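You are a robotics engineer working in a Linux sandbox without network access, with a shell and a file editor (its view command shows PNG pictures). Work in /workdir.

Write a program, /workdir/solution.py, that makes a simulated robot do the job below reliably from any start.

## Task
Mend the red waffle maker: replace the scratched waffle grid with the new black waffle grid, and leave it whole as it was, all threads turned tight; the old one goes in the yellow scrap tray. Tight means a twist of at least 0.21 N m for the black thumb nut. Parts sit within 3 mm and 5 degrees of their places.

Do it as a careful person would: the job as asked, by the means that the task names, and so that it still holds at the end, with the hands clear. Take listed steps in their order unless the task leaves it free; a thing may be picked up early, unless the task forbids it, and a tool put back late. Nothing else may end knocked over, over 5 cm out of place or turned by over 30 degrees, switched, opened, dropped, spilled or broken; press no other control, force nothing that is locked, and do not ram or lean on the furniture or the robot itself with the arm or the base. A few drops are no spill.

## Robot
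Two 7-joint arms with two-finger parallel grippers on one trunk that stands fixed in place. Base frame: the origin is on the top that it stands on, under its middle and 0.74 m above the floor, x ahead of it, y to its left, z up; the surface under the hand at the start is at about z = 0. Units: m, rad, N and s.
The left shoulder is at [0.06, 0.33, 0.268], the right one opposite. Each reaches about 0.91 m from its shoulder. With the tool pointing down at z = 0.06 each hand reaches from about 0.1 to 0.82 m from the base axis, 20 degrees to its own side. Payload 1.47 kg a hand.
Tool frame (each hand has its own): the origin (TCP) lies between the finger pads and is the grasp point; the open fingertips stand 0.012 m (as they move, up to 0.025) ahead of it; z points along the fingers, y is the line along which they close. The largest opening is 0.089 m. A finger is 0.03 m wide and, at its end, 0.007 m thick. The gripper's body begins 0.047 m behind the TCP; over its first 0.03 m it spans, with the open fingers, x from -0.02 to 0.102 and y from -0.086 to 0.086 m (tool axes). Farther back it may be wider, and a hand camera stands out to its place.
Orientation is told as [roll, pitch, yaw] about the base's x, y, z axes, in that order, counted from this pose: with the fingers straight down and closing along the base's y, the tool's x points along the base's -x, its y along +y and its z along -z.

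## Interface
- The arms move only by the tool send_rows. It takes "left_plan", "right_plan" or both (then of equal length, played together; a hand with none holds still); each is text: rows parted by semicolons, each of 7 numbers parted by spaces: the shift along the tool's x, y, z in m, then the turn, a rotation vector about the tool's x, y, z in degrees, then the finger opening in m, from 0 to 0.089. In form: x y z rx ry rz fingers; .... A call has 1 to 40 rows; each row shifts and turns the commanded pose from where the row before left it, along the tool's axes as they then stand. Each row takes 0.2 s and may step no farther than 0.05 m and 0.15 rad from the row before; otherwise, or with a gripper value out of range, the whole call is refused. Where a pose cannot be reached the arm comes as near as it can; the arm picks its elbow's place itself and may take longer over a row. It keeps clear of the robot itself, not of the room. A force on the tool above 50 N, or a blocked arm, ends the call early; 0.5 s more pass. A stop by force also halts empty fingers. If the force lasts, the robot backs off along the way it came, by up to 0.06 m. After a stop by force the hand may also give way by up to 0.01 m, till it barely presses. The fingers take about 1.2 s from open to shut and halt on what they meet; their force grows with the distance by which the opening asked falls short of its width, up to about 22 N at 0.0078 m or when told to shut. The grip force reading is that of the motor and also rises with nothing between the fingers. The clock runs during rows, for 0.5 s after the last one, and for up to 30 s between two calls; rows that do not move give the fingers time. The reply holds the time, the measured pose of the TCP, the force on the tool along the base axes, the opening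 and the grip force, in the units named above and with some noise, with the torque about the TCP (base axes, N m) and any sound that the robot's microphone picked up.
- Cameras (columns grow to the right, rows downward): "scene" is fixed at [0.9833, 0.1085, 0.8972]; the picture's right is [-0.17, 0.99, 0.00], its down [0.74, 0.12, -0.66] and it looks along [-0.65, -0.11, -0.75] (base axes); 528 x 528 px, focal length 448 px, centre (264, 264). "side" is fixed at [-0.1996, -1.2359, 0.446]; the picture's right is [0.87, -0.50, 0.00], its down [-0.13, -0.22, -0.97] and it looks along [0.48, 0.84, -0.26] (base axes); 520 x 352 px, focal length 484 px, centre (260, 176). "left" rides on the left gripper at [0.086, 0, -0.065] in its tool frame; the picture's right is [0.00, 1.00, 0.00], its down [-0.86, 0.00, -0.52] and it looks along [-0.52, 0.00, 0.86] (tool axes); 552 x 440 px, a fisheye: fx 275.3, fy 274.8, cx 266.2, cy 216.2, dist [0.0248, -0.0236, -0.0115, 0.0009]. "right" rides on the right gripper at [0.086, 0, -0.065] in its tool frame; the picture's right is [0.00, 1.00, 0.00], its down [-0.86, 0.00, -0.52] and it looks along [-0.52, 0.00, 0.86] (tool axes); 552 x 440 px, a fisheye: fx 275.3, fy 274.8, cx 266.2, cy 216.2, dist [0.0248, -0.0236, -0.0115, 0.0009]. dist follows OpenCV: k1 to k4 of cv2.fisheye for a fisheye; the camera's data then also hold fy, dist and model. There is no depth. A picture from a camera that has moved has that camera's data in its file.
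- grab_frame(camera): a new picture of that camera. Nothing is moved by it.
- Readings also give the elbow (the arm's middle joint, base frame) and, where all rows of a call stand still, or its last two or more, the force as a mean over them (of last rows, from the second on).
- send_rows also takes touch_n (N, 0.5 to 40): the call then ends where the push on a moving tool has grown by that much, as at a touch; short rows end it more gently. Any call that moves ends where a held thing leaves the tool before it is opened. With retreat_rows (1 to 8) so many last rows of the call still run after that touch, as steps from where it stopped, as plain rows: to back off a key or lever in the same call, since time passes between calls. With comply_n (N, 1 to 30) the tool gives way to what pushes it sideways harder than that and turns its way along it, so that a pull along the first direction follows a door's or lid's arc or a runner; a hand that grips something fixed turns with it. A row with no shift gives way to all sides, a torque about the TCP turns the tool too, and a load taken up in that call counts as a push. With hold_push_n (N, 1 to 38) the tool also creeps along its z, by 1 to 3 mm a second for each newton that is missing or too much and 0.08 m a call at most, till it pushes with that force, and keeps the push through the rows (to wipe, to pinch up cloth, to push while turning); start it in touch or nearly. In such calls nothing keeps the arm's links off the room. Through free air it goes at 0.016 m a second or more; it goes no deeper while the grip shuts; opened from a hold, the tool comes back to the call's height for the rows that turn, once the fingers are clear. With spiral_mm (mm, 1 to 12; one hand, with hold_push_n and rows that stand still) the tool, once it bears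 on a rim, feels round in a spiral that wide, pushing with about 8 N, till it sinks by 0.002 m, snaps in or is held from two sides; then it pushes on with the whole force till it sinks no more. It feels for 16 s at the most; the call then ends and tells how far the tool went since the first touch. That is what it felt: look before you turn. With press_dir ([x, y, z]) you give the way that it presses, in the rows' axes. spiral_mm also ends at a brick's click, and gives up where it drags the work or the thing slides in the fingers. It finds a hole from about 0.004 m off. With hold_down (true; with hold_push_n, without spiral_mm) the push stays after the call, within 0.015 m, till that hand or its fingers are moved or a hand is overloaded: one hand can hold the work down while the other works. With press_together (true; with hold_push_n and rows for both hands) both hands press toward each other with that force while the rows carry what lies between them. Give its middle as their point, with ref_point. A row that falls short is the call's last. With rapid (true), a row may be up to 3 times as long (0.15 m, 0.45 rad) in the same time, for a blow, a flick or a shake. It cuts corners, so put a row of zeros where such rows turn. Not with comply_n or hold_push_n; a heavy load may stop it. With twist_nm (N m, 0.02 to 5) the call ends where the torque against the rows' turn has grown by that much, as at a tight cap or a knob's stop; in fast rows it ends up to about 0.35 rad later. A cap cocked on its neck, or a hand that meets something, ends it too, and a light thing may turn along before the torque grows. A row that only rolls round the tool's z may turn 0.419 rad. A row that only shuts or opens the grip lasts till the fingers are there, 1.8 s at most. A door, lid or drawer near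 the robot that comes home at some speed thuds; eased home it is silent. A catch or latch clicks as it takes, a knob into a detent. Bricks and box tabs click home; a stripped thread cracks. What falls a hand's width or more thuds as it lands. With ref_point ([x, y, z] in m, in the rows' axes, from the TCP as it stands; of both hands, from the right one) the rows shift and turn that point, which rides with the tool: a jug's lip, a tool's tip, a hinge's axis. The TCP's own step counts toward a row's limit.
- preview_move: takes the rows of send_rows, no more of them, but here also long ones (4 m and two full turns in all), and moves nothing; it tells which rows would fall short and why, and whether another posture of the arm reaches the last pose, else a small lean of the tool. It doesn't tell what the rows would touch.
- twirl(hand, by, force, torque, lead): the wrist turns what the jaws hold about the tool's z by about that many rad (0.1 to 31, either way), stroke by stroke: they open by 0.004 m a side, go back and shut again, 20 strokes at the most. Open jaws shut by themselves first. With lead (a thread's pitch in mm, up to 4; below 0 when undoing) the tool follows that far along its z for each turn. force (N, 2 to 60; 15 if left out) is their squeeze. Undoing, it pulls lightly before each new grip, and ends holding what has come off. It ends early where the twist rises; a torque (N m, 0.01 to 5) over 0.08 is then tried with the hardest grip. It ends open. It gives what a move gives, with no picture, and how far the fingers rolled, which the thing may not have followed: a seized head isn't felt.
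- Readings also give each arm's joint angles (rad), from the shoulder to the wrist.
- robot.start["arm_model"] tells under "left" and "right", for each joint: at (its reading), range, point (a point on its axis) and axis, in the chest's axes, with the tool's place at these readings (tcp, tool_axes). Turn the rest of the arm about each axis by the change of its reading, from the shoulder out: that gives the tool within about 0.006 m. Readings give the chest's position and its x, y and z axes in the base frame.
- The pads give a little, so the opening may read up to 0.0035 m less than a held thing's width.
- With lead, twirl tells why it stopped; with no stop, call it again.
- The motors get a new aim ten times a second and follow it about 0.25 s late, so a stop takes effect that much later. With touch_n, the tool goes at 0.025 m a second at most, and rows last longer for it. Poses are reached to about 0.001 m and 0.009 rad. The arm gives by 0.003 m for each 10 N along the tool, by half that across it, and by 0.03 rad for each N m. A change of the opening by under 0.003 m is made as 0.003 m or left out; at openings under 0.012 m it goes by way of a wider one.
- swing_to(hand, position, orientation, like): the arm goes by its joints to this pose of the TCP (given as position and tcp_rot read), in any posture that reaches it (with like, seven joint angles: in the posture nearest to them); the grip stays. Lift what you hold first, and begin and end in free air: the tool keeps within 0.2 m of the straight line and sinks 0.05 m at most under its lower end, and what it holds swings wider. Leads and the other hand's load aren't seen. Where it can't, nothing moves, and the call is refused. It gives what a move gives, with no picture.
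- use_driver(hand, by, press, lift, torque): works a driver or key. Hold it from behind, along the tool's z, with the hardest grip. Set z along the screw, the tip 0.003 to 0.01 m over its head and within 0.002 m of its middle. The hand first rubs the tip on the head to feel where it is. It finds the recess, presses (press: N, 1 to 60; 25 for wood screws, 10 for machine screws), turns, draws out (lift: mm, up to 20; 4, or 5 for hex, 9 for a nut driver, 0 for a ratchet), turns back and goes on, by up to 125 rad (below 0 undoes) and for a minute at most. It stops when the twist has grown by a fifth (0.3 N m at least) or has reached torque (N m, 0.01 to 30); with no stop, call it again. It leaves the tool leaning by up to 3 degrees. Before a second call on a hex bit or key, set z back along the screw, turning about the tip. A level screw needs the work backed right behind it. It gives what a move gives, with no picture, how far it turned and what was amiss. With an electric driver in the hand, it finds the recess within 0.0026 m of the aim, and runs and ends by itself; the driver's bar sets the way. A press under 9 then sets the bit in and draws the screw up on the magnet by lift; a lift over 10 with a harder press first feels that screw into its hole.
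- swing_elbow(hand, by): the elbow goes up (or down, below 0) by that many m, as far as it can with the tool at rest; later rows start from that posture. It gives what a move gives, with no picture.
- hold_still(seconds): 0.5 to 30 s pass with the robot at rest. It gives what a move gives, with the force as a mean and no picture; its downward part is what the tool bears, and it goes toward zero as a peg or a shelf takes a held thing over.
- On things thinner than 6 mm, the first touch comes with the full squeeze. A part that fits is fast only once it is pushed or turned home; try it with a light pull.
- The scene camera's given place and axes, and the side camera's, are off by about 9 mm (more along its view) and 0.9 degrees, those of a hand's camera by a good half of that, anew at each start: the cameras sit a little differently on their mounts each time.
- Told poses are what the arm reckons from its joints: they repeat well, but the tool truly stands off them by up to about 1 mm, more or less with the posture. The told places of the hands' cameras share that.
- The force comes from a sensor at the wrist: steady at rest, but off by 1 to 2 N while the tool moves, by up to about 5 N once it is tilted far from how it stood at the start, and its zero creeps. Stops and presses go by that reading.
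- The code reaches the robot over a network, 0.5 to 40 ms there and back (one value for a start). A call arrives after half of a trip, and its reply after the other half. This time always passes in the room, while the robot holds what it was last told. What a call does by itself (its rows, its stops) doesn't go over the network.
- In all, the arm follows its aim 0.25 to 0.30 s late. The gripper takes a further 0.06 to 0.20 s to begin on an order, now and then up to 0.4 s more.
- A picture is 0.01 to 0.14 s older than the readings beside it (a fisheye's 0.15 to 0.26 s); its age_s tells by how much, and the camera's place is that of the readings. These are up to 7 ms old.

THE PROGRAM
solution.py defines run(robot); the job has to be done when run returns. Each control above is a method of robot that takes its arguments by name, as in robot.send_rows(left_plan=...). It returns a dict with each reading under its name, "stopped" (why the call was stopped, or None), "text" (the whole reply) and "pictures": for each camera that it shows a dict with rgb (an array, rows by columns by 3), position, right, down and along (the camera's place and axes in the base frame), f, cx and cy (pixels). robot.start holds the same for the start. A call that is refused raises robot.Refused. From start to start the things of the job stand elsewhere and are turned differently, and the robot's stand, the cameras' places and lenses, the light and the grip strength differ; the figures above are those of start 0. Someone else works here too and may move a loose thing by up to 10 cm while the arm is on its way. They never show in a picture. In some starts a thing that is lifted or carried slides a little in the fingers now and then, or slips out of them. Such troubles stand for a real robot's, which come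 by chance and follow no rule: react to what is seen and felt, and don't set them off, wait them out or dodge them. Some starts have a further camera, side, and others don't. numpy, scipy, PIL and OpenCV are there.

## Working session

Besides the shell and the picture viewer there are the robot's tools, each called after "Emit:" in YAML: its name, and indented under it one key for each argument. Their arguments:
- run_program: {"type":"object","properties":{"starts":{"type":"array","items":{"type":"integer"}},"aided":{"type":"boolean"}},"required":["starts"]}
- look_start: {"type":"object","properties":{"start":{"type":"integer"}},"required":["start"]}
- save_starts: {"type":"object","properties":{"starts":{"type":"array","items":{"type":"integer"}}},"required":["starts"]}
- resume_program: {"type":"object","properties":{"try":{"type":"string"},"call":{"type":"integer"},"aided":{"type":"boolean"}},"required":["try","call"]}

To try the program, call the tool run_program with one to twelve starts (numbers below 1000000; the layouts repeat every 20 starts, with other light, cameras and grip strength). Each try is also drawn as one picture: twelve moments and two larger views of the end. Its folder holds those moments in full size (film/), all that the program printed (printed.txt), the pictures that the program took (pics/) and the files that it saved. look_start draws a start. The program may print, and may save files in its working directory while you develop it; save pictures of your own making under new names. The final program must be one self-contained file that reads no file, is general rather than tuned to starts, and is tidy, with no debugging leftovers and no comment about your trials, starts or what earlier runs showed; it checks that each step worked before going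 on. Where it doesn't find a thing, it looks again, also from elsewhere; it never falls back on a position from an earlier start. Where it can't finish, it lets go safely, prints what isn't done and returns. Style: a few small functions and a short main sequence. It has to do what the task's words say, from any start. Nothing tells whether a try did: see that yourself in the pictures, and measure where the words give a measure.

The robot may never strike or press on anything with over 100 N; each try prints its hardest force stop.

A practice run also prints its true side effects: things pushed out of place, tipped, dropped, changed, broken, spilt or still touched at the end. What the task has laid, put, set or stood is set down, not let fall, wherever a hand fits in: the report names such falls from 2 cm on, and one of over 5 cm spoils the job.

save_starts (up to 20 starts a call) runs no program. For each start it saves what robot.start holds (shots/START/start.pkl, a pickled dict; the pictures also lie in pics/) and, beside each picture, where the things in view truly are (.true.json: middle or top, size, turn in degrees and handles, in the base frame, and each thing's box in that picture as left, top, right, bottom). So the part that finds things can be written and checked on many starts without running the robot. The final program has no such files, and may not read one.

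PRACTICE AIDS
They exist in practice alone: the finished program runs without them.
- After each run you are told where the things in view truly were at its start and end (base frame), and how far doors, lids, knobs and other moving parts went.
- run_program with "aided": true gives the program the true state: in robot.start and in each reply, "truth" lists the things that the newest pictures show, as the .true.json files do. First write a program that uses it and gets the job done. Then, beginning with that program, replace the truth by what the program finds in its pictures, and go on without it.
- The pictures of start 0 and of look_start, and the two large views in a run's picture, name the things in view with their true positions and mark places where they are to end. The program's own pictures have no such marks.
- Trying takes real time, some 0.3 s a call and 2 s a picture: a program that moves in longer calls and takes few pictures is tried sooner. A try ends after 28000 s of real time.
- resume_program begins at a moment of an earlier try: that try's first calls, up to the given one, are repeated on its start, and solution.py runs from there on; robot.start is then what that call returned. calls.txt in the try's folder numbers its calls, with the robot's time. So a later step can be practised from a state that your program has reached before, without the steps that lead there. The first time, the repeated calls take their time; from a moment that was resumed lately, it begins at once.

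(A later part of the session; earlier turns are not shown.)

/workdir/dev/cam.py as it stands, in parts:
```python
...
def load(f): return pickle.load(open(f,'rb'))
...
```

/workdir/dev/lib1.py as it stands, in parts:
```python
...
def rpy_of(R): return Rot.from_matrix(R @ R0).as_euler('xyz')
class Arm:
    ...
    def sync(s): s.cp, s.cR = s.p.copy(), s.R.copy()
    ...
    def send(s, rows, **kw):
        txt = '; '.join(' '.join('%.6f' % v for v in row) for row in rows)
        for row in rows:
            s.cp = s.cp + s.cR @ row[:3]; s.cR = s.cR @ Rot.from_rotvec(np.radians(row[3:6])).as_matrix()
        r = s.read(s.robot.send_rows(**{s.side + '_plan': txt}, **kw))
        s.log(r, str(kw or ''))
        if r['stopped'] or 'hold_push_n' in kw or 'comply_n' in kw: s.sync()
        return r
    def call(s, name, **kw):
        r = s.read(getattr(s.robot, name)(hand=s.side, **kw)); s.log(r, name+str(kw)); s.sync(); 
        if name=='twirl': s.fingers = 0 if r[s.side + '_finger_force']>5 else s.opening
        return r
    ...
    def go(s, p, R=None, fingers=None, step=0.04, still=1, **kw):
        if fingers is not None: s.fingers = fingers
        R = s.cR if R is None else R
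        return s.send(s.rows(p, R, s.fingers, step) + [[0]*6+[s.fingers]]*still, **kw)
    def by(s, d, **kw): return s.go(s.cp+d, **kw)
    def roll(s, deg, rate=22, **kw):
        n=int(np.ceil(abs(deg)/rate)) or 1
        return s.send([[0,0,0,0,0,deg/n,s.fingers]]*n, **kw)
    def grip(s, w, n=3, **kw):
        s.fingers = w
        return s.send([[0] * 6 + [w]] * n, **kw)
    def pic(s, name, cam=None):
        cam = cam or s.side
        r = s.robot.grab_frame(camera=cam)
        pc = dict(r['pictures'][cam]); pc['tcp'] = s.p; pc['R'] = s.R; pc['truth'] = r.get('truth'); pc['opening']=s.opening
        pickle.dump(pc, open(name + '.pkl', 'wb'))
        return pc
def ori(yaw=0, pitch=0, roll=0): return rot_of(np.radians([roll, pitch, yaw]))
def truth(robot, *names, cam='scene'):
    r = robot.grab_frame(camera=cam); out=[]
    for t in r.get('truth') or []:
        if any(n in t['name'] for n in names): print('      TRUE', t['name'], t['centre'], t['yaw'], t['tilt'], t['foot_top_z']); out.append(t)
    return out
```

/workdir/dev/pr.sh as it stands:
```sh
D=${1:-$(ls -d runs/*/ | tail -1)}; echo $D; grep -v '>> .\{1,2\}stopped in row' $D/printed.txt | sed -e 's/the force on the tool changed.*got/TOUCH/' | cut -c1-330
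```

View /workdir/tmp/a.png

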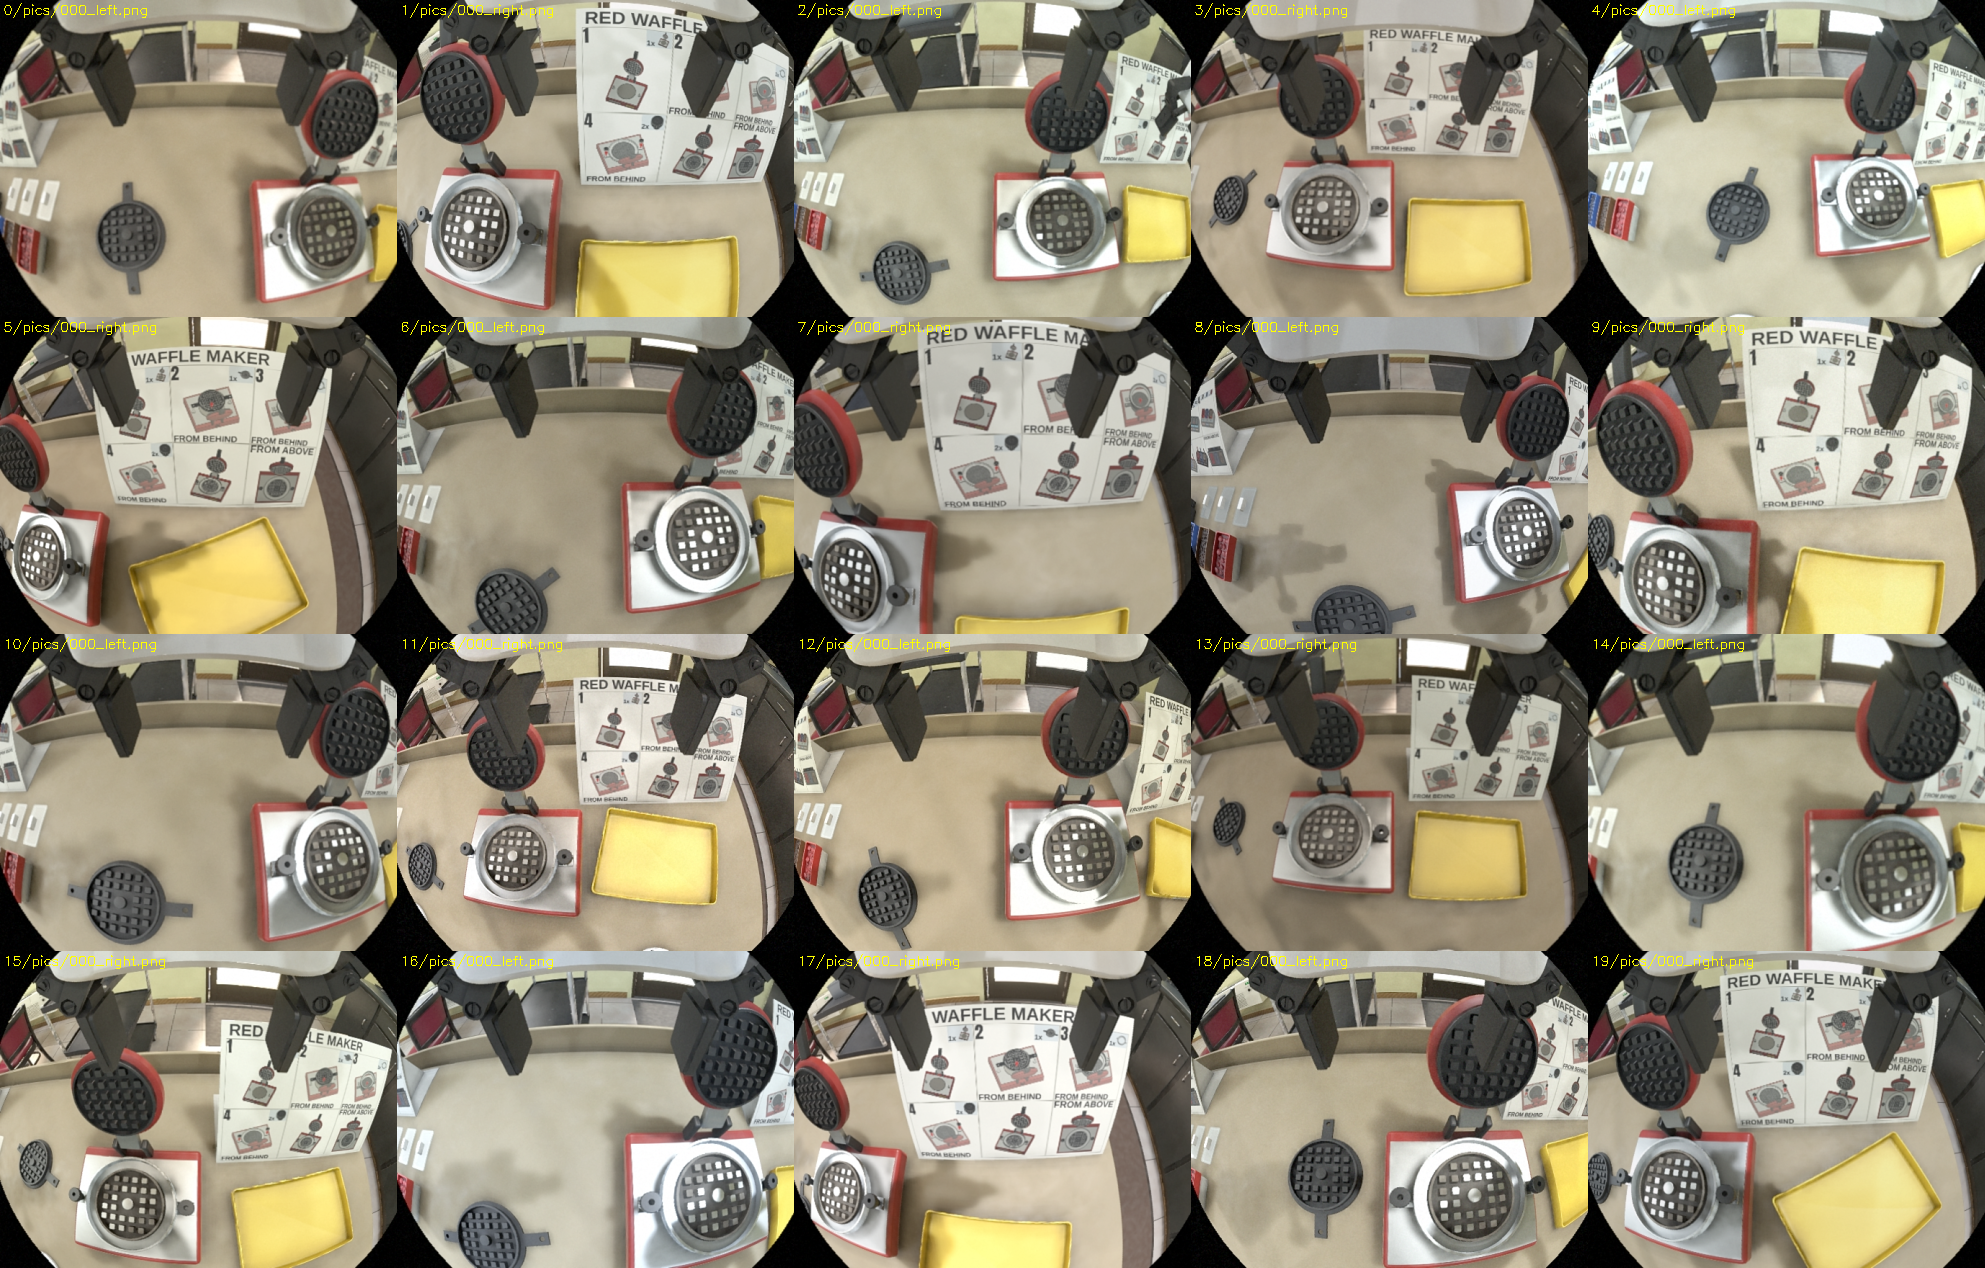

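Emit:
resume_program:
  try: "007_start0"
  call: 268
  aided: true

```text
start 0: the program ran to its end; ended at 1052 s after 30 calls; force stops 0; side effects: none; picture: runs/008_start0/film.png
truly, at the start (base frame, m): black waffle grid middle [0.381, 0.38, 0.009], turned -170.0 degrees; batter drip ring middle [0.365, 0.0, 0.077], turned -90.0 degrees; black thumb nut middle [0.365, 0.11, 0.085], turned -90.0 degrees; black thumb nut middle [0.365, -0.11, 0.085], turned -90.0 degrees; scratched waffle grid middle [0.365, 0.0, 0.071], turned -90.0 degrees; scrap top [0.282, -0.316, 0.004], turned -105.0 degrees; red waffle maker lid middle [0.52, 0.0, 0.206], turned to 112.0 degrees (shut 0.0, open 112.0); waffle maker leaflet middle [0.617, -0.237, 0.133], turned -88.0 degrees; red waffle maker middle [0.37, 0.0, 0.055], turned -90.0 degrees; yellow scrap tray middle [0.282, -0.316, 0.015], turned -105.0 degrees
truly, at the end (base frame, m): black waffle grid middle [0.365, 0.0, 0.071], turned 90.0 degrees; batter drip ring middle [0.364, 0.0, 0.076], turned -90.0 degrees; black thumb nut middle [0.365, 0.11, 0.085], turned 69.0 degrees; black thumb nut middle [0.365, -0.11, 0.085], turned -142.0 degrees; scratched waffle grid middle [0.282, -0.316, 0.013], turned -106.0 degrees; scrap top [0.282, -0.316, 0.004], turned -105.0 degrees; red waffle maker middle [0.37, 0.0, 0.055], turned -90.0 degrees; red waffle maker lid middle [0.52, 0.0, 0.206], turned to 112.0 degrees (shut 0.0, open 112.0); yellow scrap tray middle [0.282, -0.316, 0.015], turned -105.0 degrees; waffle maker leaflet middle [0.617, -0.237, 0.133], turned -88.0 degrees; strawberry pan middle [0.295, 0.631, 0.03], turned -90.0 degrees; topping lid middle [0.44, 0.631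, 0.013], turned -90.0 degrees
truly, parts that move: red waffle maker lid turns from 0 (shut) to 112 (open) degrees: 112 at the start, 112 to 112 on the way, 112 at the end
9.4 [ 0.3647 -0.1098  0.1101] e [ 0.3  0.4 -0.3] [ -0.23   0.69 161.12] F [-0.2 -0.4  0.9] T [-0.09  0.02  0.22] op 0.0281 21.9 q [ 0.06 -0.15  0.57  2.56  0.11  0.7   0.88] None 
right t=1040.6 [ 0.3646 -0.1097  0.1101] e [ 0.2  0.5 -0.3] [ -0.11   0.74 154.7 ] F [-0.1  0.1  0.7] T [0.1  0.01 0.08] op 0.0281 21.9 q [ 0.05 -0.15  0.58  2.55  0.11  0.71  0.99] None 
      TRUE black thumb nut [0.365, 0.11, 0.085] 69.0 0 [0.071, 0.099]
      TRUE black thumb nut [0.365, -0.11, 0.085] -142.0 0 [0.071, 0.099]
right t=1041.8 [ 0.3643 -0.1095  0.1101] e [-0.1  0.7 -0.3] [ -0.11   0.57 148.91] F [-1.2  0.2  1. ] T [ 0.13 -0.07 -0.01] op 0.0277 22.6 q [ 0.04 -0.15  0.59  2.55  0.11  0.71  1.09] None 
right t=1042.9 [ 0.3642 -0.1094  0.1101] e [-0.2  0.8 -0.3] [ -0.52   0.4  143.3 ] F [-3.   0.8  2. ] T [-0.01 -0.04  0.19] op 0.0266 22.0 q [ 0.04 -0.15  0.6   2.56  0.12  0.7   1.18] None 
right t=1044.1 [ 0.3647 -0.11    0.1102] e [ 0.3  0.2 -0.2] [ -0.57   0.4  137.4 ] F [1.  2.4 0.9] T [-0.07  0.05  0.29] op 0.0277 22.1 q [ 0.03 -0.15  0.6   2.56  0.13  0.7   1.28] None 
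right t=1045.3 [ 0.3647 -0.1099  0.1102] e [ 0.3  0.3 -0.2] [ -0.52   0.4  131.21] F [-0.9  0.2  2.8] T [-0.16  0.13  0.19] op 0.0281 22.3 q [ 0.02 -0.15  0.62  2.56  0.13  0.7   1.39] None 
      TRUE black thumb nut [0.365, 0.11, 0.085] 69.0 0 [0.071, 0.099]
      TRUE black thumb nut [0.365, -0.11, 0.085] -142.0 0 [0.071, 0.099]
right t=1046.5 [ 0.3645 -0.1095  0.1102] e [ 0.1  0.7 -0.2] [ -0.4    0.52 125.13] F [-0.5  0.5  1. ] T [-0.06  0.    0.15] op 0.0281 22.3 q [ 0.01 -0.15  0.63  2.55  0.12  0.71  1.49] None 
right t=1047.6 [ 0.3647 -0.11    0.1101] e [ 0.3  0.2 -0.3] [ -0.63   0.52 118.77] F [0.7 3.  0.5] T [ 0.09 -0.08  0.07] op 0.0277 21.7 q [-0.   -0.16  0.64  2.56  0.13  0.7   1.6 ] None 
right t=1048.8 [ 0.365  -0.1106  0.1099] e [ 0.6 -0.4 -0.5] [ -0.57   0.52 112.82] F [3.9 0.5 0.6] T [-0.1   0.13  0.16] op 0.0266 21.8 q [-0.01 -0.16  0.65  2.56  0.13  0.71  1.7 ] None 
right t=1050.0 [ 0.3647 -0.1096  0.1099] e [ 0.3  0.6 -0.5] [ -0.8    0.17 107.31] F [1.5 0.9 0.7] T [0.03 0.   0.17] op 0.0277 22.5 q [-0.02 -0.16  0.66  2.56  0.14  0.7   1.79] None 
      TRUE black thumb nut [0.365, 0.11, 0.085] 69.0 0 [0.071, 0.099]
      TRUE black thumb nut [0.365, -0.11, 0.085] -142.0 0 [0.071, 0.099]
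right t=1051.6 [ 0.3643 -0.1096  0.1107] e [-0.1  0.6  0.3] [ -0.8    0.17 106.8 ] F [-0.2  0.1  0.5] T [-0.01 -0.02  0.  ] op 0.0418 0.1 q [-0.02 -0.16  0.66  2.56  0.14  0.7   1.8 ] None
```

```bash
cd /workdir; sh dev/pr.sh | sed -e 's/ q \[[^]]*\]//' -e 's/\[[^]]*\] e \[[^]]*\]//' | grep -v ', 0.11,' | head -40
```

```text
runs/008_start0/
right t=1024.2  [   0.29    0.74 -148.11] F [ 0.  -0.2  0.9] T [-0.17 -0.13 -0.1 ] op 0.0274 21.6 None 
right t=1025.3  [   0.29    0.69 -149.2 ] F [ 0.6 -0.6  0.8] T [ 0.09 -0.02  0.14] op 0.0274 22.1 None 
right t=1026.5  [   0.23    0.74 -150.92] F [0.  0.2 0.9] T [-0.26 -0.08  0.26] op 0.0274 21.9 None 
      TRUE black thumb nut [0.365, -0.11, 0.085] -133.0 0 [0.071, 0.099]
right t=1027.7  [   0.17    0.69 -152.23] F [-0.1 -1.2  0.7] T [-0.03 -0.08  0.22] op 0.0274 22.0 None 
right t=1028.9  [   0.23    0.69 -154.07] F [-0.1 -0.4  1. ] T [ 0.   -0.06  0.11] op 0.0277 22.3 None 
right t=1030.0  [   0.06    0.69 -155.33] F [-0.4  0.2  0.8] T [ 0.1  -0.02  0.28] op 0.0277 21.8 None 
right t=1031.2  [   0.11    0.69 -156.7 ] F [-0.3 -0.2  0.8] T [-0.16 -0.1   0.11] op 0.0277 21.9 None 
      TRUE black thumb nut [0.365, -0.11, 0.085] -134.0 0 [0.071, 0.099]
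right t=1032.4  [   0.11    0.69 -162.83] F [-0.4  0.9  0.8] T [-0.13 -0.1   0.17] op 0.0281 22.3 None 
right t=1033.6  [   0.11    0.69 -169.31] F [-0.1 -0.5  0.5] T [ 0.04 -0.02 -0.02] op 0.0281 21.4 None 
right t=1034.7  [   0.      0.69 -175.21] F [-0.6  0.2  0.7] T [-0.12 -0.07  0.04] op 0.0277 22.1 None 
right t=1035.9  [  0.11   0.69 179.22] F [-0.1 -0.1  0.7] T [ 0.27 -0.03  0.27] op 0.0274 21.4 None 
      TRUE black thumb nut [0.365, -0.11, 0.085] -134.0 0 [0.071, 0.099]
right t=1037.1  [  0.     0.63 173.43] F [-0.4  0.   0.7] T [ 0.07 -0.03  0.19] op 0.0274 22.2 None 
right t=1038.2  [  0.     0.69 167.19] F [-1.3 -0.4  0.5] T [ 0.02 -0.07  0.13] op 0.0277 22.6 None 
right t=1039.4  [ -0.23   0.69 161.12] F [-0.2 -0.4  0.9] T [-0.09  0.02  0.22] op 0.0281 21.9 None 
right t=1040.6  [ -0.11   0.74 154.7 ] F [-0.1  0.1  0.7] T [0.1  0.01 0.08] op 0.0281 21.9 None 
      TRUE black thumb nut [0.365, -0.11, 0.085] -142.0 0 [0.071, 0.099]
right t=1041.8  [ -0.11   0.57 148.91] F [-1.2  0.2  1. ] T [ 0.13 -0.07 -0.01] op 0.0277 22.6 None 
right t=1042.9  [ -0.52   0.4  143.3 ] F [-3.   0.8  2. ] T [-0.01 -0.04  0.19] op 0.0266 22.0 None 
right t=1044.1  [ -0.57   0.4  137.4 ] F [1.  2.4 0.9] T [-0.07  0.05  0.29] op 0.0277 22.1 None 
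right t=1045.3  [ -0.52   0.4  131.21] F [-0.9  0.2  2.8] T [-0.16  0.13  0.19] op 0.0281 22.3 None 
      TRUE black thumb nut [0.365, -0.11, 0.085] -142.0 0 [0.071, 0.099]
right t=1046.5  [ -0.4    0.52 125.13] F [-0.5  0.5  1. ] T [-0.06  0.    0.15] op 0.0281 22.3 None 
right t=1047.6  [ -0.63   0.52 118.77] F [0.7 3.  0.5] T [ 0.09 -0.08  0.07] op 0.0277 21.7 None 
right t=1048.8  [ -0.57   0.52 112.82] F [3.9 0.5 0.6] T [-0.1   0.13  0.16] op 0.0266 21.8 None 
right t=1050.0  [ -0.8    0.17 107.31] F [1.5 0.9 0.7] T [0.03 0.   0.17] op 0.0277 22.5 None 
      TRUE black thumb nut [0.365, -0.11, 0.085] -142.0 0 [0.071, 0.099]
right t=1051.6  [ -0.8    0.17 106.8 ] F [-0.2  0.1  0.5] T [-0.01 -0.02  0.  ] op 0.0418 0.1 None 
```

```bash
cd /workdir; cat >> dev/lib1.py <<'E'
import builtins
def print(*a, **k):
    with open('log.txt','a') as f: builtins.print(*a, **k, file=f)
E
sed -i 's/printed.txt/log.txt/' dev/pr.sh
cat > dev/e8.py <<'E'
def run(robot):
    A = Arm(robot, 'right')
    for tq in (0.05,0.1,0.15,0.2,0.25,0.3,0.35,0.4,0.5,0.6,0.8):
        A.call('twirl', by=3, force=20, lead=1.25, torque=tq); truth(robot,'nut',cam='right')
E
cat dev/lib1.py dev/e8.py > solution.py
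```

```text
(no output)
```

Emit:
resume_program:
  try: "007_start0"
  call: 266
  aided: true

```text
start 0: the program ran to its end; ended at 1158 s after 22 calls; force stops 0; side effects: none; picture: runs/009_start0/film.png
truly, at the start (base frame, m): black waffle grid middle [0.381, 0.38, 0.009], turned -170.0 degrees; batter drip ring middle [0.365, 0.0, 0.077], turned -90.0 degrees; black thumb nut middle [0.365, 0.11, 0.085], turned -90.0 degrees; black thumb nut middle [0.365, -0.11, 0.085], turned -90.0 degrees; scratched waffle grid middle [0.365, 0.0, 0.071], turned -90.0 degrees; scrap top [0.282, -0.316, 0.004], turned -105.0 degrees; red waffle maker lid middle [0.52, 0.0, 0.206], turned to 112.0 degrees (shut 0.0, open 112.0); waffle maker leaflet middle [0.617, -0.237, 0.133], turned -88.0 degrees; red waffle maker middle [0.37, 0.0, 0.055], turned -90.0 degrees; yellow scrap tray middle [0.282, -0.316, 0.015], turned -105.0 degrees
truly, at the end (base frame, m): black waffle grid middle [0.365, 0.0, 0.071], turned 90.0 degrees; batter drip ring middle [0.364, 0.0, 0.076], turned -90.0 degrees; black thumb nut middle [0.365, 0.11, 0.085], turned 69.0 degrees; black thumb nut middle [0.365, -0.11, 0.085], turned -137.0 degrees; scratched waffle grid middle [0.282, -0.316, 0.013], turned -106.0 degrees; scrap top [0.282, -0.316, 0.004], turned -105.0 degrees; red waffle maker middle [0.37, 0.0, 0.055], turned -90.0 degrees; red waffle maker lid middle [0.52, 0.0, 0.206], turned to 112.0 degrees (shut 0.0, open 112.0); yellow scrap tray middle [0.282, -0.316, 0.015], turned -105.0 degrees; waffle maker leaflet middle [0.617, -0.237, 0.133], turned -88.0 degrees; strawberry pan middle [0.295, 0.631, 0.03], turned -90.0 degrees;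 topping lid middle [0.44, 0.631, 0.013], turned -90.0 degrees
truly, parts that move: red waffle maker lid turns from 0 (shut) to 112 (open) degrees: 112 at the start, 112 to 112 on the way, 112 at the end
```

```bash
cd /workdir; sh dev/pr.sh | sed -e 's/ q \[[^]]*\]//' -e 's/ e \[[^]]*\]//' | grep -v ', 0.11,' | head -40
```

```text
runs/009_start0/
right t=988.2 [ 0.3653 -0.1097  0.1114] [  0.23   0.92 178.3 ] F [-0.4 -0.1  0.7] T [ 0.02 -0.07  0.01] op 0.0418 0.1 the twist at the wrist rose to the torque asked for twirl{'by': 3, 'force': 20, 'lead': 1.25, 'torque': 0.05}
   >> ['fingers rolled: 0.716', 'strokes: 2', 'stopped: the twist at the wrist rose to the torque asked for']
      TRUE black thumb nut [0.365, -0.11, 0.085] -104.0 0 [0.071, 0.099]
right t=1000.2 [ 0.3653 -0.1096  0.1113] [  0.23   0.92 171.72] F [0.  0.  0.5] T [0.01 0.   0.01] op 0.0418 0.1 the twist at the wrist rose to the torque asked for twirl{'by': 3, 'force': 20, 'lead': 1.25, 'torque': 0.1}
   >> ['fingers rolled: 0.017', 'strokes: 2', 'stopped: the twist at the wrist rose to the torque asked for']
      TRUE black thumb nut [0.365, -0.11, 0.085] -112.0 0 [0.071, 0.099]
right t=1012.6 [ 0.3655 -0.1098  0.1112] [  0.23   0.8  161.57] F [-0.1 -0.1  0.7] T [ 0.01 -0.01  0.01] op 0.0418 0.1 the twist at the wrist rose to the torque asked for twirl{'by': 3, 'force': 20, 'lead': 1.25, 'torque': 0.15}
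   >> ['fingers rolled: 0.122', 'strokes: 2', 'stopped: the twist at the wrist rose to the torque asked for']
      TRUE black thumb nut [0.365, -0.11, 0.085] -123.0 0 [0.071, 0.099]
right t=1024.2 [ 0.3656 -0.1099  0.111 ] [  0.11   0.8  159.4 ] F [-0.2  0.   0.5] T [ 0.   -0.03  0.01] op 0.0418 0.1 the twist at the wrist rose to the torque asked for twirl{'by': 3, 'force': 20, 'lead': 1.25, 'torque': 0.2}
   >> ['fingers rolled: 0.0', 'strokes: 2', 'stopped: the twist at the wrist rose to the torque asked for']
      TRUE black thumb nut [0.365, -0.11, 0.085] -126.0 0 [0.071, 0.099]
right t=1036.7 [ 0.3652 -0.1098  0.1109] [  0.11   0.86 154.07] F [-0.2 -0.2  0.4] T [ 0.03 -0.03  0.01] op 0.0418 0.1 the twist at the wrist rose to the torque asked for twirl{'by': 3, 'force': 20, 'lead': 1.25, 'torque': 0.25}
   >> ['fingers rolled: 0.017', 'strokes: 2', 'stopped: the twist at the wrist rose to the torque asked for']
      TRUE black thumb nut [0.365, -0.11, 0.085] -128.0 0 [0.071, 0.099]
right t=1048.7 [ 0.3651 -0.1101  0.111 ] [  0.11   0.92 151.6 ] F [-0.2  0.2  0.4] T [-0.02 -0.03  0.01] op 0.0418 0.1 the twist at the wrist rose to the torque asked for twirl{'by': 3, 'force': 20, 'lead': 1.25, 'torque': 0.3}
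   >> ['fingers rolled: 0.017', 'strokes: 2', 'stopped: the twist at the wrist rose to the torque asked for']
      TRUE black thumb nut [0.365, -0.11, 0.085] -133.0 0 [0.071, 0.099]
right t=1072.9 [ 0.364  -0.1097  0.1103] [  0.23   0.8  178.82] F [-0.1  0.1  0.6] T [-0.01 -0.01  0.01] op 0.0418 0.0 the twist at the wrist rose to the torque asked for twirl{'by': 3, 'force': 20, 'lead': 1.25, 'torque': 0.35}
   >> ['fingers rolled: 1.588', 'strokes: 4', 'stopped: the twist at the wrist rose to the torque asked for']
      TRUE black thumb nut [0.365, -0.11, 0.085] -135.0 0 [0.071, 0.099]
right t=1091.6 [ 0.3649 -0.111   0.1104] [ -0.63   0.63 127.2 ] F [0.  0.2 0.6] T [-0.03  0.01  0.01] op 0.0407 0.0 None twirl{'by': 3, 'force': 20, 'lead': 1.25, 'torque': 0.4}
   >> ['fingers rolled: 3.002', 'strokes: 3']
      TRUE black thumb nut [0.365, -0.11, 0.085] -135.0 0 [0.071, 0.099]
right t=1109.9 [ 0.3646 -0.1116  0.1107] [-0.92  0.23 75.97] F [-0.2  0.2  0.3] T [-0.03 -0.02  0.01] op 0.0421 0.0 None twirl{'by': 3, 'force': 20, 'lead': 1.25, 'torque': 0.5}
   >> ['fingers rolled: 3.002', 'strokes: 2']
      TRUE black thumb nut [0.365, -0.11, 0.085] -136.0 0 [0.071, 0.099]
right t=1134.8 [ 0.365  -0.1097  0.1101] [-0.69  0.57 84.68] F [-0.1  0.1  0.5] T [ 0.   -0.01  0.01] op 0.0425 0.1 None twirl{'by': 3, 'force': 20, 'lead': 1.25, 'torque': 0.6}
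   >> ['fingers rolled: 3.002', 'strokes: 3']
      TRUE black thumb nut [0.365, -0.11, 0.085] -137.0 0 [0.071, 0.099]
right t=1158.2 [ 0.3649 -0.1094  0.1103] [-0.63  0.52 93.51] F [0.2 0.2 0.7] T [-0.03  0.03  0.  ] op 0.0418 0.1 None twirl{'by': 3, 'force': 20, 'lead': 1.25, 'torque': 0.8}
   >> ['fingers rolled: 3.002', 'strokes: 3']
      TRUE black thumb nut [0.365, -0.11, 0.085] -137.0 0 [0.071, 0.099]
```

```bash
cd /workdir; cat > dev/e9.py <<'E'
def run(robot):
    A = Arm(robot, 'right')
    A.roll(-150); A.grip(0.042,3)
    A.go([0.3648,-0.1098,0.1108], ori(np.degrees(rpy_of(A.cR)[2])))
    A.grip(0,5); A.roll(45,5)
    out=[]
    for i in range(130):
        A.roll(0.5)
        out.append([np.degrees(rpy_of(A.R)[2]),A.t[2],A.opening])
        if i%10==0: truth(robot,'nut',cam='right')
    np.save('tq.npy',out)
E
cat dev/lib1.py dev/e9.py > solution.py
```

```text
(no output)
```

Emit:
resume_program:
  try: "007_start0"
  call: 266
  aided: true

```text
start 0: the program ran to its end; ended at 1075 s after 148 calls; force stops 0; side effects: wm nut1 is still touched; picture: runs/010_start0/film.png
truly, at the start (base frame, m): black waffle grid middle [0.381, 0.38, 0.009], turned -170.0 degrees; batter drip ring middle [0.365, 0.0, 0.077], turned -90.0 degrees; black thumb nut middle [0.365, 0.11, 0.085], turned -90.0 degrees; black thumb nut middle [0.365, -0.11, 0.085], turned -90.0 degrees; scratched waffle grid middle [0.365, 0.0, 0.071], turned -90.0 degrees; scrap top [0.282, -0.316, 0.004], turned -105.0 degrees; red waffle maker lid middle [0.52, 0.0, 0.206], turned to 112.0 degrees (shut 0.0, open 112.0); waffle maker leaflet middle [0.617, -0.237, 0.133], turned -88.0 degrees; red waffle maker middle [0.37, 0.0, 0.055], turned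 -90.0 degrees; yellow scrap tray middle [0.282, -0.316, 0.015], turned -105.0 degrees
truly, at the end (base frame, m): black waffle grid middle [0.365, 0.0, 0.071], turned 90.0 degrees; batter drip ring middle [0.364, 0.0, 0.076], turned -90.0 degrees; black thumb nut middle [0.365, 0.11, 0.085], turned 69.0 degrees; black thumb nut middle [0.365, -0.11, 0.085], turned -125.0 degrees; scratched waffle grid middle [0.282, -0.316, 0.013], turned -106.0 degrees; scrap top [0.282, -0.316, 0.004], turned -105.0 degrees; red waffle maker middle [0.37, 0.0, 0.055], turned -90.0 degrees; red waffle maker lid middle [0.52, 0.0, 0.206], turned to 112.0 degrees (shut 0.0, open 112.0); yellow scrap tray middle [0.282, -0.316, 0.015], turned -105.0 degrees; waffle maker leaflet middle [0.617, -0.237, 0.133], turned -88.0 degrees; strawberry pan middle [0.295, 0.631, 0.03], turned -90.0 degrees; topping lid middle [0.44, 0.631, 0.013], turned -90.0 degrees; chocolate chip pan middle [0.295, 0.723, 0.03], turned -90.0 degrees; topping lid middle [0.44, 0.723, 0.013], turned -90.0 degrees
truly, parts that move: red waffle maker lid turns from 0 (shut) to 112 (open) degrees: 112 at the start, 112 to 112 on the way, 112 at the end
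```

```bash
cd /workdir; sh dev/pr.sh | grep TRUE | grep -v ', 0.11,' | awk '{printf "%s ", $8}'; D=$(ls -d runs/*/ | tail -1); python3 -c "
import numpy as np
a=np.load('$D/tq.npy'); a[:,0]=np.degrees(np.unwrap(np.radians(a[:,0])))
print()
for b in a.reshape(-1,10,3): print(b[0,0].round(1), b[:,1].mean().round(3), b[:,1], b[:,2].mean().round(4))
"
```

```text
-86.0 -90.0 -95.0 -101.0 -105.0 -110.0 -114.0 -119.0 -121.0 -122.0 -122.0 -123.0 -123.0 
162.9 0.032 [0.03 0.03 0.03 0.03 0.03 0.03 0.03 0.03 0.04 0.04] 0.0277
158.2 0.035 [0.02 0.03 0.03 0.03 0.04 0.05 0.04 0.04 0.04 0.03] 0.0277
153.2 0.027 [ 0.01  0.02  0.02  0.01  0.06  0.05  0.06  0.05  0.02 -0.03] 0.0277
148.2 0.082 [0.06 0.02 0.03 0.11 0.1  0.04 0.08 0.1  0.16 0.12] 0.0277
143.4 0.144 [0.15 0.15 0.16 0.15 0.15 0.16 0.13 0.16 0.12 0.11] 0.0277
138.1 0.189 [0.21 0.1  0.16 0.22 0.22 0.22 0.14 0.2  0.23 0.19] 0.0277
133.6 0.207 [0.23 0.23 0.15 0.2  0.16 0.2  0.22 0.27 0.2  0.21] 0.0277
128.6 0.24 [0.24 0.24 0.27 0.25 0.26 0.19 0.24 0.26 0.23 0.22] 0.0278
123.5 0.202 [0.23 0.24 0.23 0.21 0.21 0.22 0.21 0.16 0.17 0.14] 0.0281
118.4 0.176 [0.18 0.23 0.18 0.2  0.16 0.17 0.17 0.13 0.18 0.16] 0.0281
113.5 0.138 [0.18 0.16 0.16 0.13 0.11 0.13 0.14 0.14 0.13 0.1 ] 0.0278
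108.3 0.117 [0.12 0.09 0.07 0.07 0.06 0.06 0.13 0.2  0.18 0.19] 0.0275
103.4 0.249 [0.16 0.19 0.22 0.22 0.33 0.21 0.24 0.34 0.31 0.27] 0.0273
```

```bash
cd /workdir; cat > dev/e10.py <<'E'
SH={'left':np.array([.06,.33,0]),'right':np.array([.06,-.33,0])}
N=[0]
def sg(A): return 1 if A.side=='left' else -1
def yaw_now(A):
    y=np.degrees(rpy_of(A.cR)[2]); d=A.p-SH[A.side]
    est=sg(A)*np.degrees(A.q[6]+np.pi)+np.degrees(np.arctan2(d[1],d[0]))
    return y+360*round((est-y)/360)
def mv(A,p,yaw=None,fingers=None,step=0.04,still=2):
    if fingers is not None: A.fingers=fingers
    y0=yaw_now(A); yaw=y0 if yaw is None else yaw
    p=np.array(p,float); n=int(max(1,np.ceil(np.linalg.norm(p-A.cp)/step),np.ceil(abs(yaw-y0)/7.5)))
    rows=[]; cp,cR=A.cp,A.cR
    for i in range(1,n+1):
        q=A.cp+(p-A.cp)*i/n; R=ori(y0+(yaw-y0)*i/n)
        rows.append([*(cR.T@(q-cp)),*np.degrees(Rot.from_matrix(cR.T@R).as_rotvec()),A.fingers]); cp,cR=q,R
    rows+=[[0]*6+[A.fingers]]*still
    for i in range(0,len(rows),40): r=A.send(rows[i:i+40])
    if np.linalg.norm(A.p-p)>0.003 or Rot.from_matrix(A.R.T@ori(yaw)).magnitude()>0.03: print('SHORT',A.side,p,yaw,A.p,A.q); A.sync()
    else: A.cp=A.cp+0.25*(A.p-A.cp)
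def look(A,tag):
    N[0]+=1; pc=A.pic('p%03d_%s_%s'%(N[0],A.side,tag)); return pc['truth']
def tr(T,name,near=None):
    c=[t for t in T if t['name']==name]
    if not c: raise RuntimeError('not seen '+name)
    t=min(c,key=lambda t:0 if near is None else np.linalg.norm(np.array(t['centre'][:2])-near[:2]))
    print('      TRUE',name,t['centre'],t['yaw'],t['tilt'])
    return np.array(t['centre']),t['yaw'],t['tilt']
def Z(p,z): return np.array([p[0],p[1],z])
def held(A,name,tag):
    c,y,tl=tr(look(A,tag),name,A.p); o=A.R.T@(c-A.p); dy=(y-yaw_now(A)+90)%180-90
    print('HELD t=%.0f'%A.r['clock'],tag,(1000*o).round(1),round(dy,1),tl,A.opening)
    if A.opening<0.002: raise RuntimeError('dropped '+name)
    return c,y
def near(y,want,per=180): return y+per*round((want-y)/per)
def pick(arms,*pts): return min(arms,key=lambda A:max(abs(np.linalg.norm((p-SH[A.side])[:2])-0.41) for p in pts))
def run(robot):
    try: job(robot)
    except Exception as e:
        import traceback; print('FAIL',repr(e), traceback.format_exc()); truth(robot,'nut','ring','grid')
def job(robot):
    L,R=arms=Arm(robot,'left'),Arm(robot,'right'); T=robot.start['truth']
    NUT,RING,OLD,NEW,TRAY='black thumb nut','batter drip ring','scratched waffle grid','black waffle grid','yellow scrap tray'
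    c=Z(tr(T,OLD)[0],0); g=tr(T,NEW)[0]; tray=tr(T,TRAY)[0]
    busy=[None]
    def rest(A): mv(A,Z(A.cp,max(A.cp[2],0.2)),still=0); mv(A,[0.25,sg(A)*0.58,0.28],sg(A)*90,0.089,still=0)
    def use(A):
        if busy[0] not in (None,A): rest(busy[0])
        busy[0]=A; return A
    for A in arms: mv(A,[min(A.cp[0],c[0]),A.cp[1],A.cp[2]]); look(A,'wide'); rest(A)
    for A in (R,L):
        use(A); s=sg(A); far=np.linalg.norm(c-SH[A.side])>0.62
        for d,y in (((-.04,0.03*s,.2),180*s),((-.02,-0.02*s,.2),90*s),((0,0,.24),0),((0,0,.15),0),((0,.11*s,.135),0)):
            mv(A,c+d+([0,0.05*s,0] if far else 0),y); look(A,'cal')
    spots={}
    for s in (1,-1):
        n=c+[0,.11*s,0]; sp=c+[-.085,.11*s,0]; A=use(pick(arms,n,sp))
        mv(A,Z(n,.16),sg(A)*30,0.045); tr(look(A,'nut'),NUT,n); mv(A,Z(n,.1125),still=0)
        for i in range(6):
            A.call('twirl',by=-31,force=20,lead=-1.25)
            if A.opening<0.032: break
        A.fingers=0; held(A,NUT,'nutoff'); mv(A,Z(n,.14),sg(A)*90); held(A,NUT,'nutheld'); mv(A,Z(sp,.135)); p,_=held(A,NUT,'nutheld')
        mv(A,Z(sp,.11),still=0); A.by([0,0,-.02],step=.004,touch_n=2); A.grip(0.05); mv(A,Z(sp,.16)); tr(look(A,'nutdown'),NUT,sp); spots[s]=sp
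    rp=c+[0.25,0.28,0]; f=np.array([-.0905,0,0]); A=RA=use(pick(arms,c+f,rp+f))
    mv(A,Z(c+f,.16),90*sg(A),.014); look(A,'ring'); mv(A,Z(c+f,.115),still=0); A.by([0,0,-.025],step=.003,touch_n=3); A.by([0,0,.0008]); A.grip(0,4); held(A,RING,'ringgrip')
    A.go(A.cp+[0,0,.004],Rot.from_euler('y',-1.5,degrees=True).as_matrix()@A.cR,step=.001)
    A.by([0,0,.03],step=.003); held(A,RING,'ringheld'); mv(A,Z(A.cp,.16)); mv(A,Z([c[0]-.07,rp[1]],.16),step=.025); held(A,RING,'ringheld'); mv(A,Z(rp+f,.16),step=.025); mv(A,Z(rp+f,.05)); held(A,RING,'ringheld')
    A.by([0,0,-.03],step=.003,touch_n=4); A.grip(.014); mv(A,Z(rp+f,.17),still=0); mv(A,Z([c[0],rp[1]],.2),still=0)
    A=use(pick(arms,c,tray)); mv(A,Z(tray,.25),sg(A)*30 if tray[1]>-.5 else sg(A)*90,.089); tray,ty,_=tr(look(A,'tray'),TRAY)
    def grab(A,p,y,name,z):
        mv(A,Z(p,z+.06),y,.027); p2=tr(look(A,'gridnear'),name)[0]
        if np.linalg.norm(p2-p)>0.002: print('MOVED',p,p2); mv(A,Z(p,z+.17)); p,y2,_=tr(look(A,'grid'),name); y=near(y2+90,y); mv(A,Z(p,z+.17),y); mv(A,Z(p,z+.06),y)
        mv(A,Z(p,z+.048),still=0); A.by([0,0,-.022],step=.003,touch_n=3); A.by([0,0,.001]); A.grip(0,4); held(A,name,'gridgrip')
        A.by([0,0,.03],step=.004); held(A,name,'gridheld'); mv(A,Z(A.cp,.16)); held(A,name,'gridheld')
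    mv(A,Z(c,.2),0); p=tr(look(A,'old'),OLD)[0]; grab(A,p,0,OLD,.062)
    mv(A,Z(tray,.16),near(ty+90,0 if tray[1]>-.5 else -180),step=.025); held(A,OLD,'gridheld'); t2=tr(look(A,'trayheld'),TRAY)[0]
    if np.linalg.norm(t2-tray)>.002: print('MOVED tray',tray,t2); tray=t2; mv(A,Z(tray,.16))
    mv(A,Z(tray,.06)); held(A,OLD,'gridheld'); A.by([0,0,-.03],step=.003,touch_n=5); A.grip(.027); mv(A,Z(tray,.2)); A.grip(.089); look(A,'trayfull')
    A=use(pick(arms,c,g)); mv(A,Z(c,.2),0,.089); look(A,'bare'); mv(A,Z(g,.18),sg(A)*45); p,y,_=tr(look(A,'grid'),NEW)
    if np.linalg.norm(p-g)>0.002: print('MOVED new',g,p)
    y=near(y+90,sg(A)*80); mv(A,Z(p,.17),y); look(A,'grid'); grab(A,p,y,NEW,0)
    mv(A,Z(c-[.04,0,0],.16),0,step=.025); held(A,NEW,'gridheld'); mv(A,Z(c,.13),0,step=.02)
    def seat(A,name,push):
        for k in range(4):
            p,y=held(A,name,'over'); dy=-near(y+90,0)+[0,.6,-.6,0][k]
            Rz=Rot.from_euler('z',dy,degrees=True).as_matrix(); A.go(Z(c+Rz@(A.p-p),A.cp[2]),Rz@A.cR,still=2)
            A.go(Z(A.cp,.09),step=.002,touch_n=5)
            if A.p[2]>.1: look(A,'stuck'); A.grip(0,3,hold_push_n=push,spiral_mm=4)
            p,y=held(A,name,'seated')
            if p[2]<(.074 if name==NEW else .081): print('SEATED',name,k); return
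            A.go(Z(A.cp,.13),step=.004,still=2)
        raise RuntimeError('not seated')
    seat(A,NEW,8); A.grip(.027); A.by([0,0,.03]); mv(A,Z(c,.2),0,.089); tr(look(A,'newin'),NEW)
    A=use(RA); mv(A,Z([c[0],rp[1]],.2),90*sg(A),still=0); mv(A,Z(rp,.17)); p,y,_=tr(look(A,'ringtable'),RING); y=near(y+90,0)
    gp=p+Rot.from_euler('z',y,degrees=True).apply(f); mv(A,Z(gp,.1),90*sg(A)+y,.014); look(A,'ringnear'); mv(A,Z(gp,.047)); A.by([0,0,-.025],step=.003,touch_n=3); A.by([0,0,.0008]); A.grip(0,4); held(A,RING,'ringgrip')
    mv(A,Z(gp,.16),step=.02); held(A,RING,'ringheld'); mv(A,Z([c[0]-.07,rp[1]],.16),step=.025); mv(A,Z(c+f,.16),90*sg(A),step=.025); held(A,RING,'ringheld')
    A.go(Z(c+f,.13),Rot.from_euler('y',-1.5,degrees=True).as_matrix()@A.cR,still=2)
    seat(A,RING,5); A.grip(.014); A.by([0,0,.04]); A.go(A.cp,ori(yaw_now(A))); mv(A,Z(c,.2),0,.089); tr(look(A,'ringin'),RING)
    for s in (1,-1):
        n=c+[0,.11*s,0]; sp=spots[s]; A=use(pick(arms,n,sp))
        mv(A,Z(sp,.16),90*sg(A),.05); p=tr(look(A,'nutdown'),NUT,sp)[0]; mv(A,Z(p,.0985)); A.grip(0,4); held(A,NUT,'nutgrip')
        mv(A,Z(p,.14)); held(A,NUT,'nutheld'); mv(A,Z(n,.135)); p,_=held(A,NUT,'nutheld'); mv(A,Z(n+A.p-p,.13))
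        A.by([0,0,-.02],step=.002,touch_n=3); A.grip(0,3,hold_push_n=5,spiral_mm=3); held(A,NUT,'nuton')
        for i in range(5):
            if A.call('twirl',by=31,force=20,lead=1.25,torque=.28)['stopped']: break
        A.by([0,0,.06]); tr(look(A,'tight'),NUT,n)
    mv(A,Z(c,.2),0,.089); look(A,'end'); print('DONE')
E
cat dev/lib1.py dev/e10.py > solution.py
```

```text
(no output)
```

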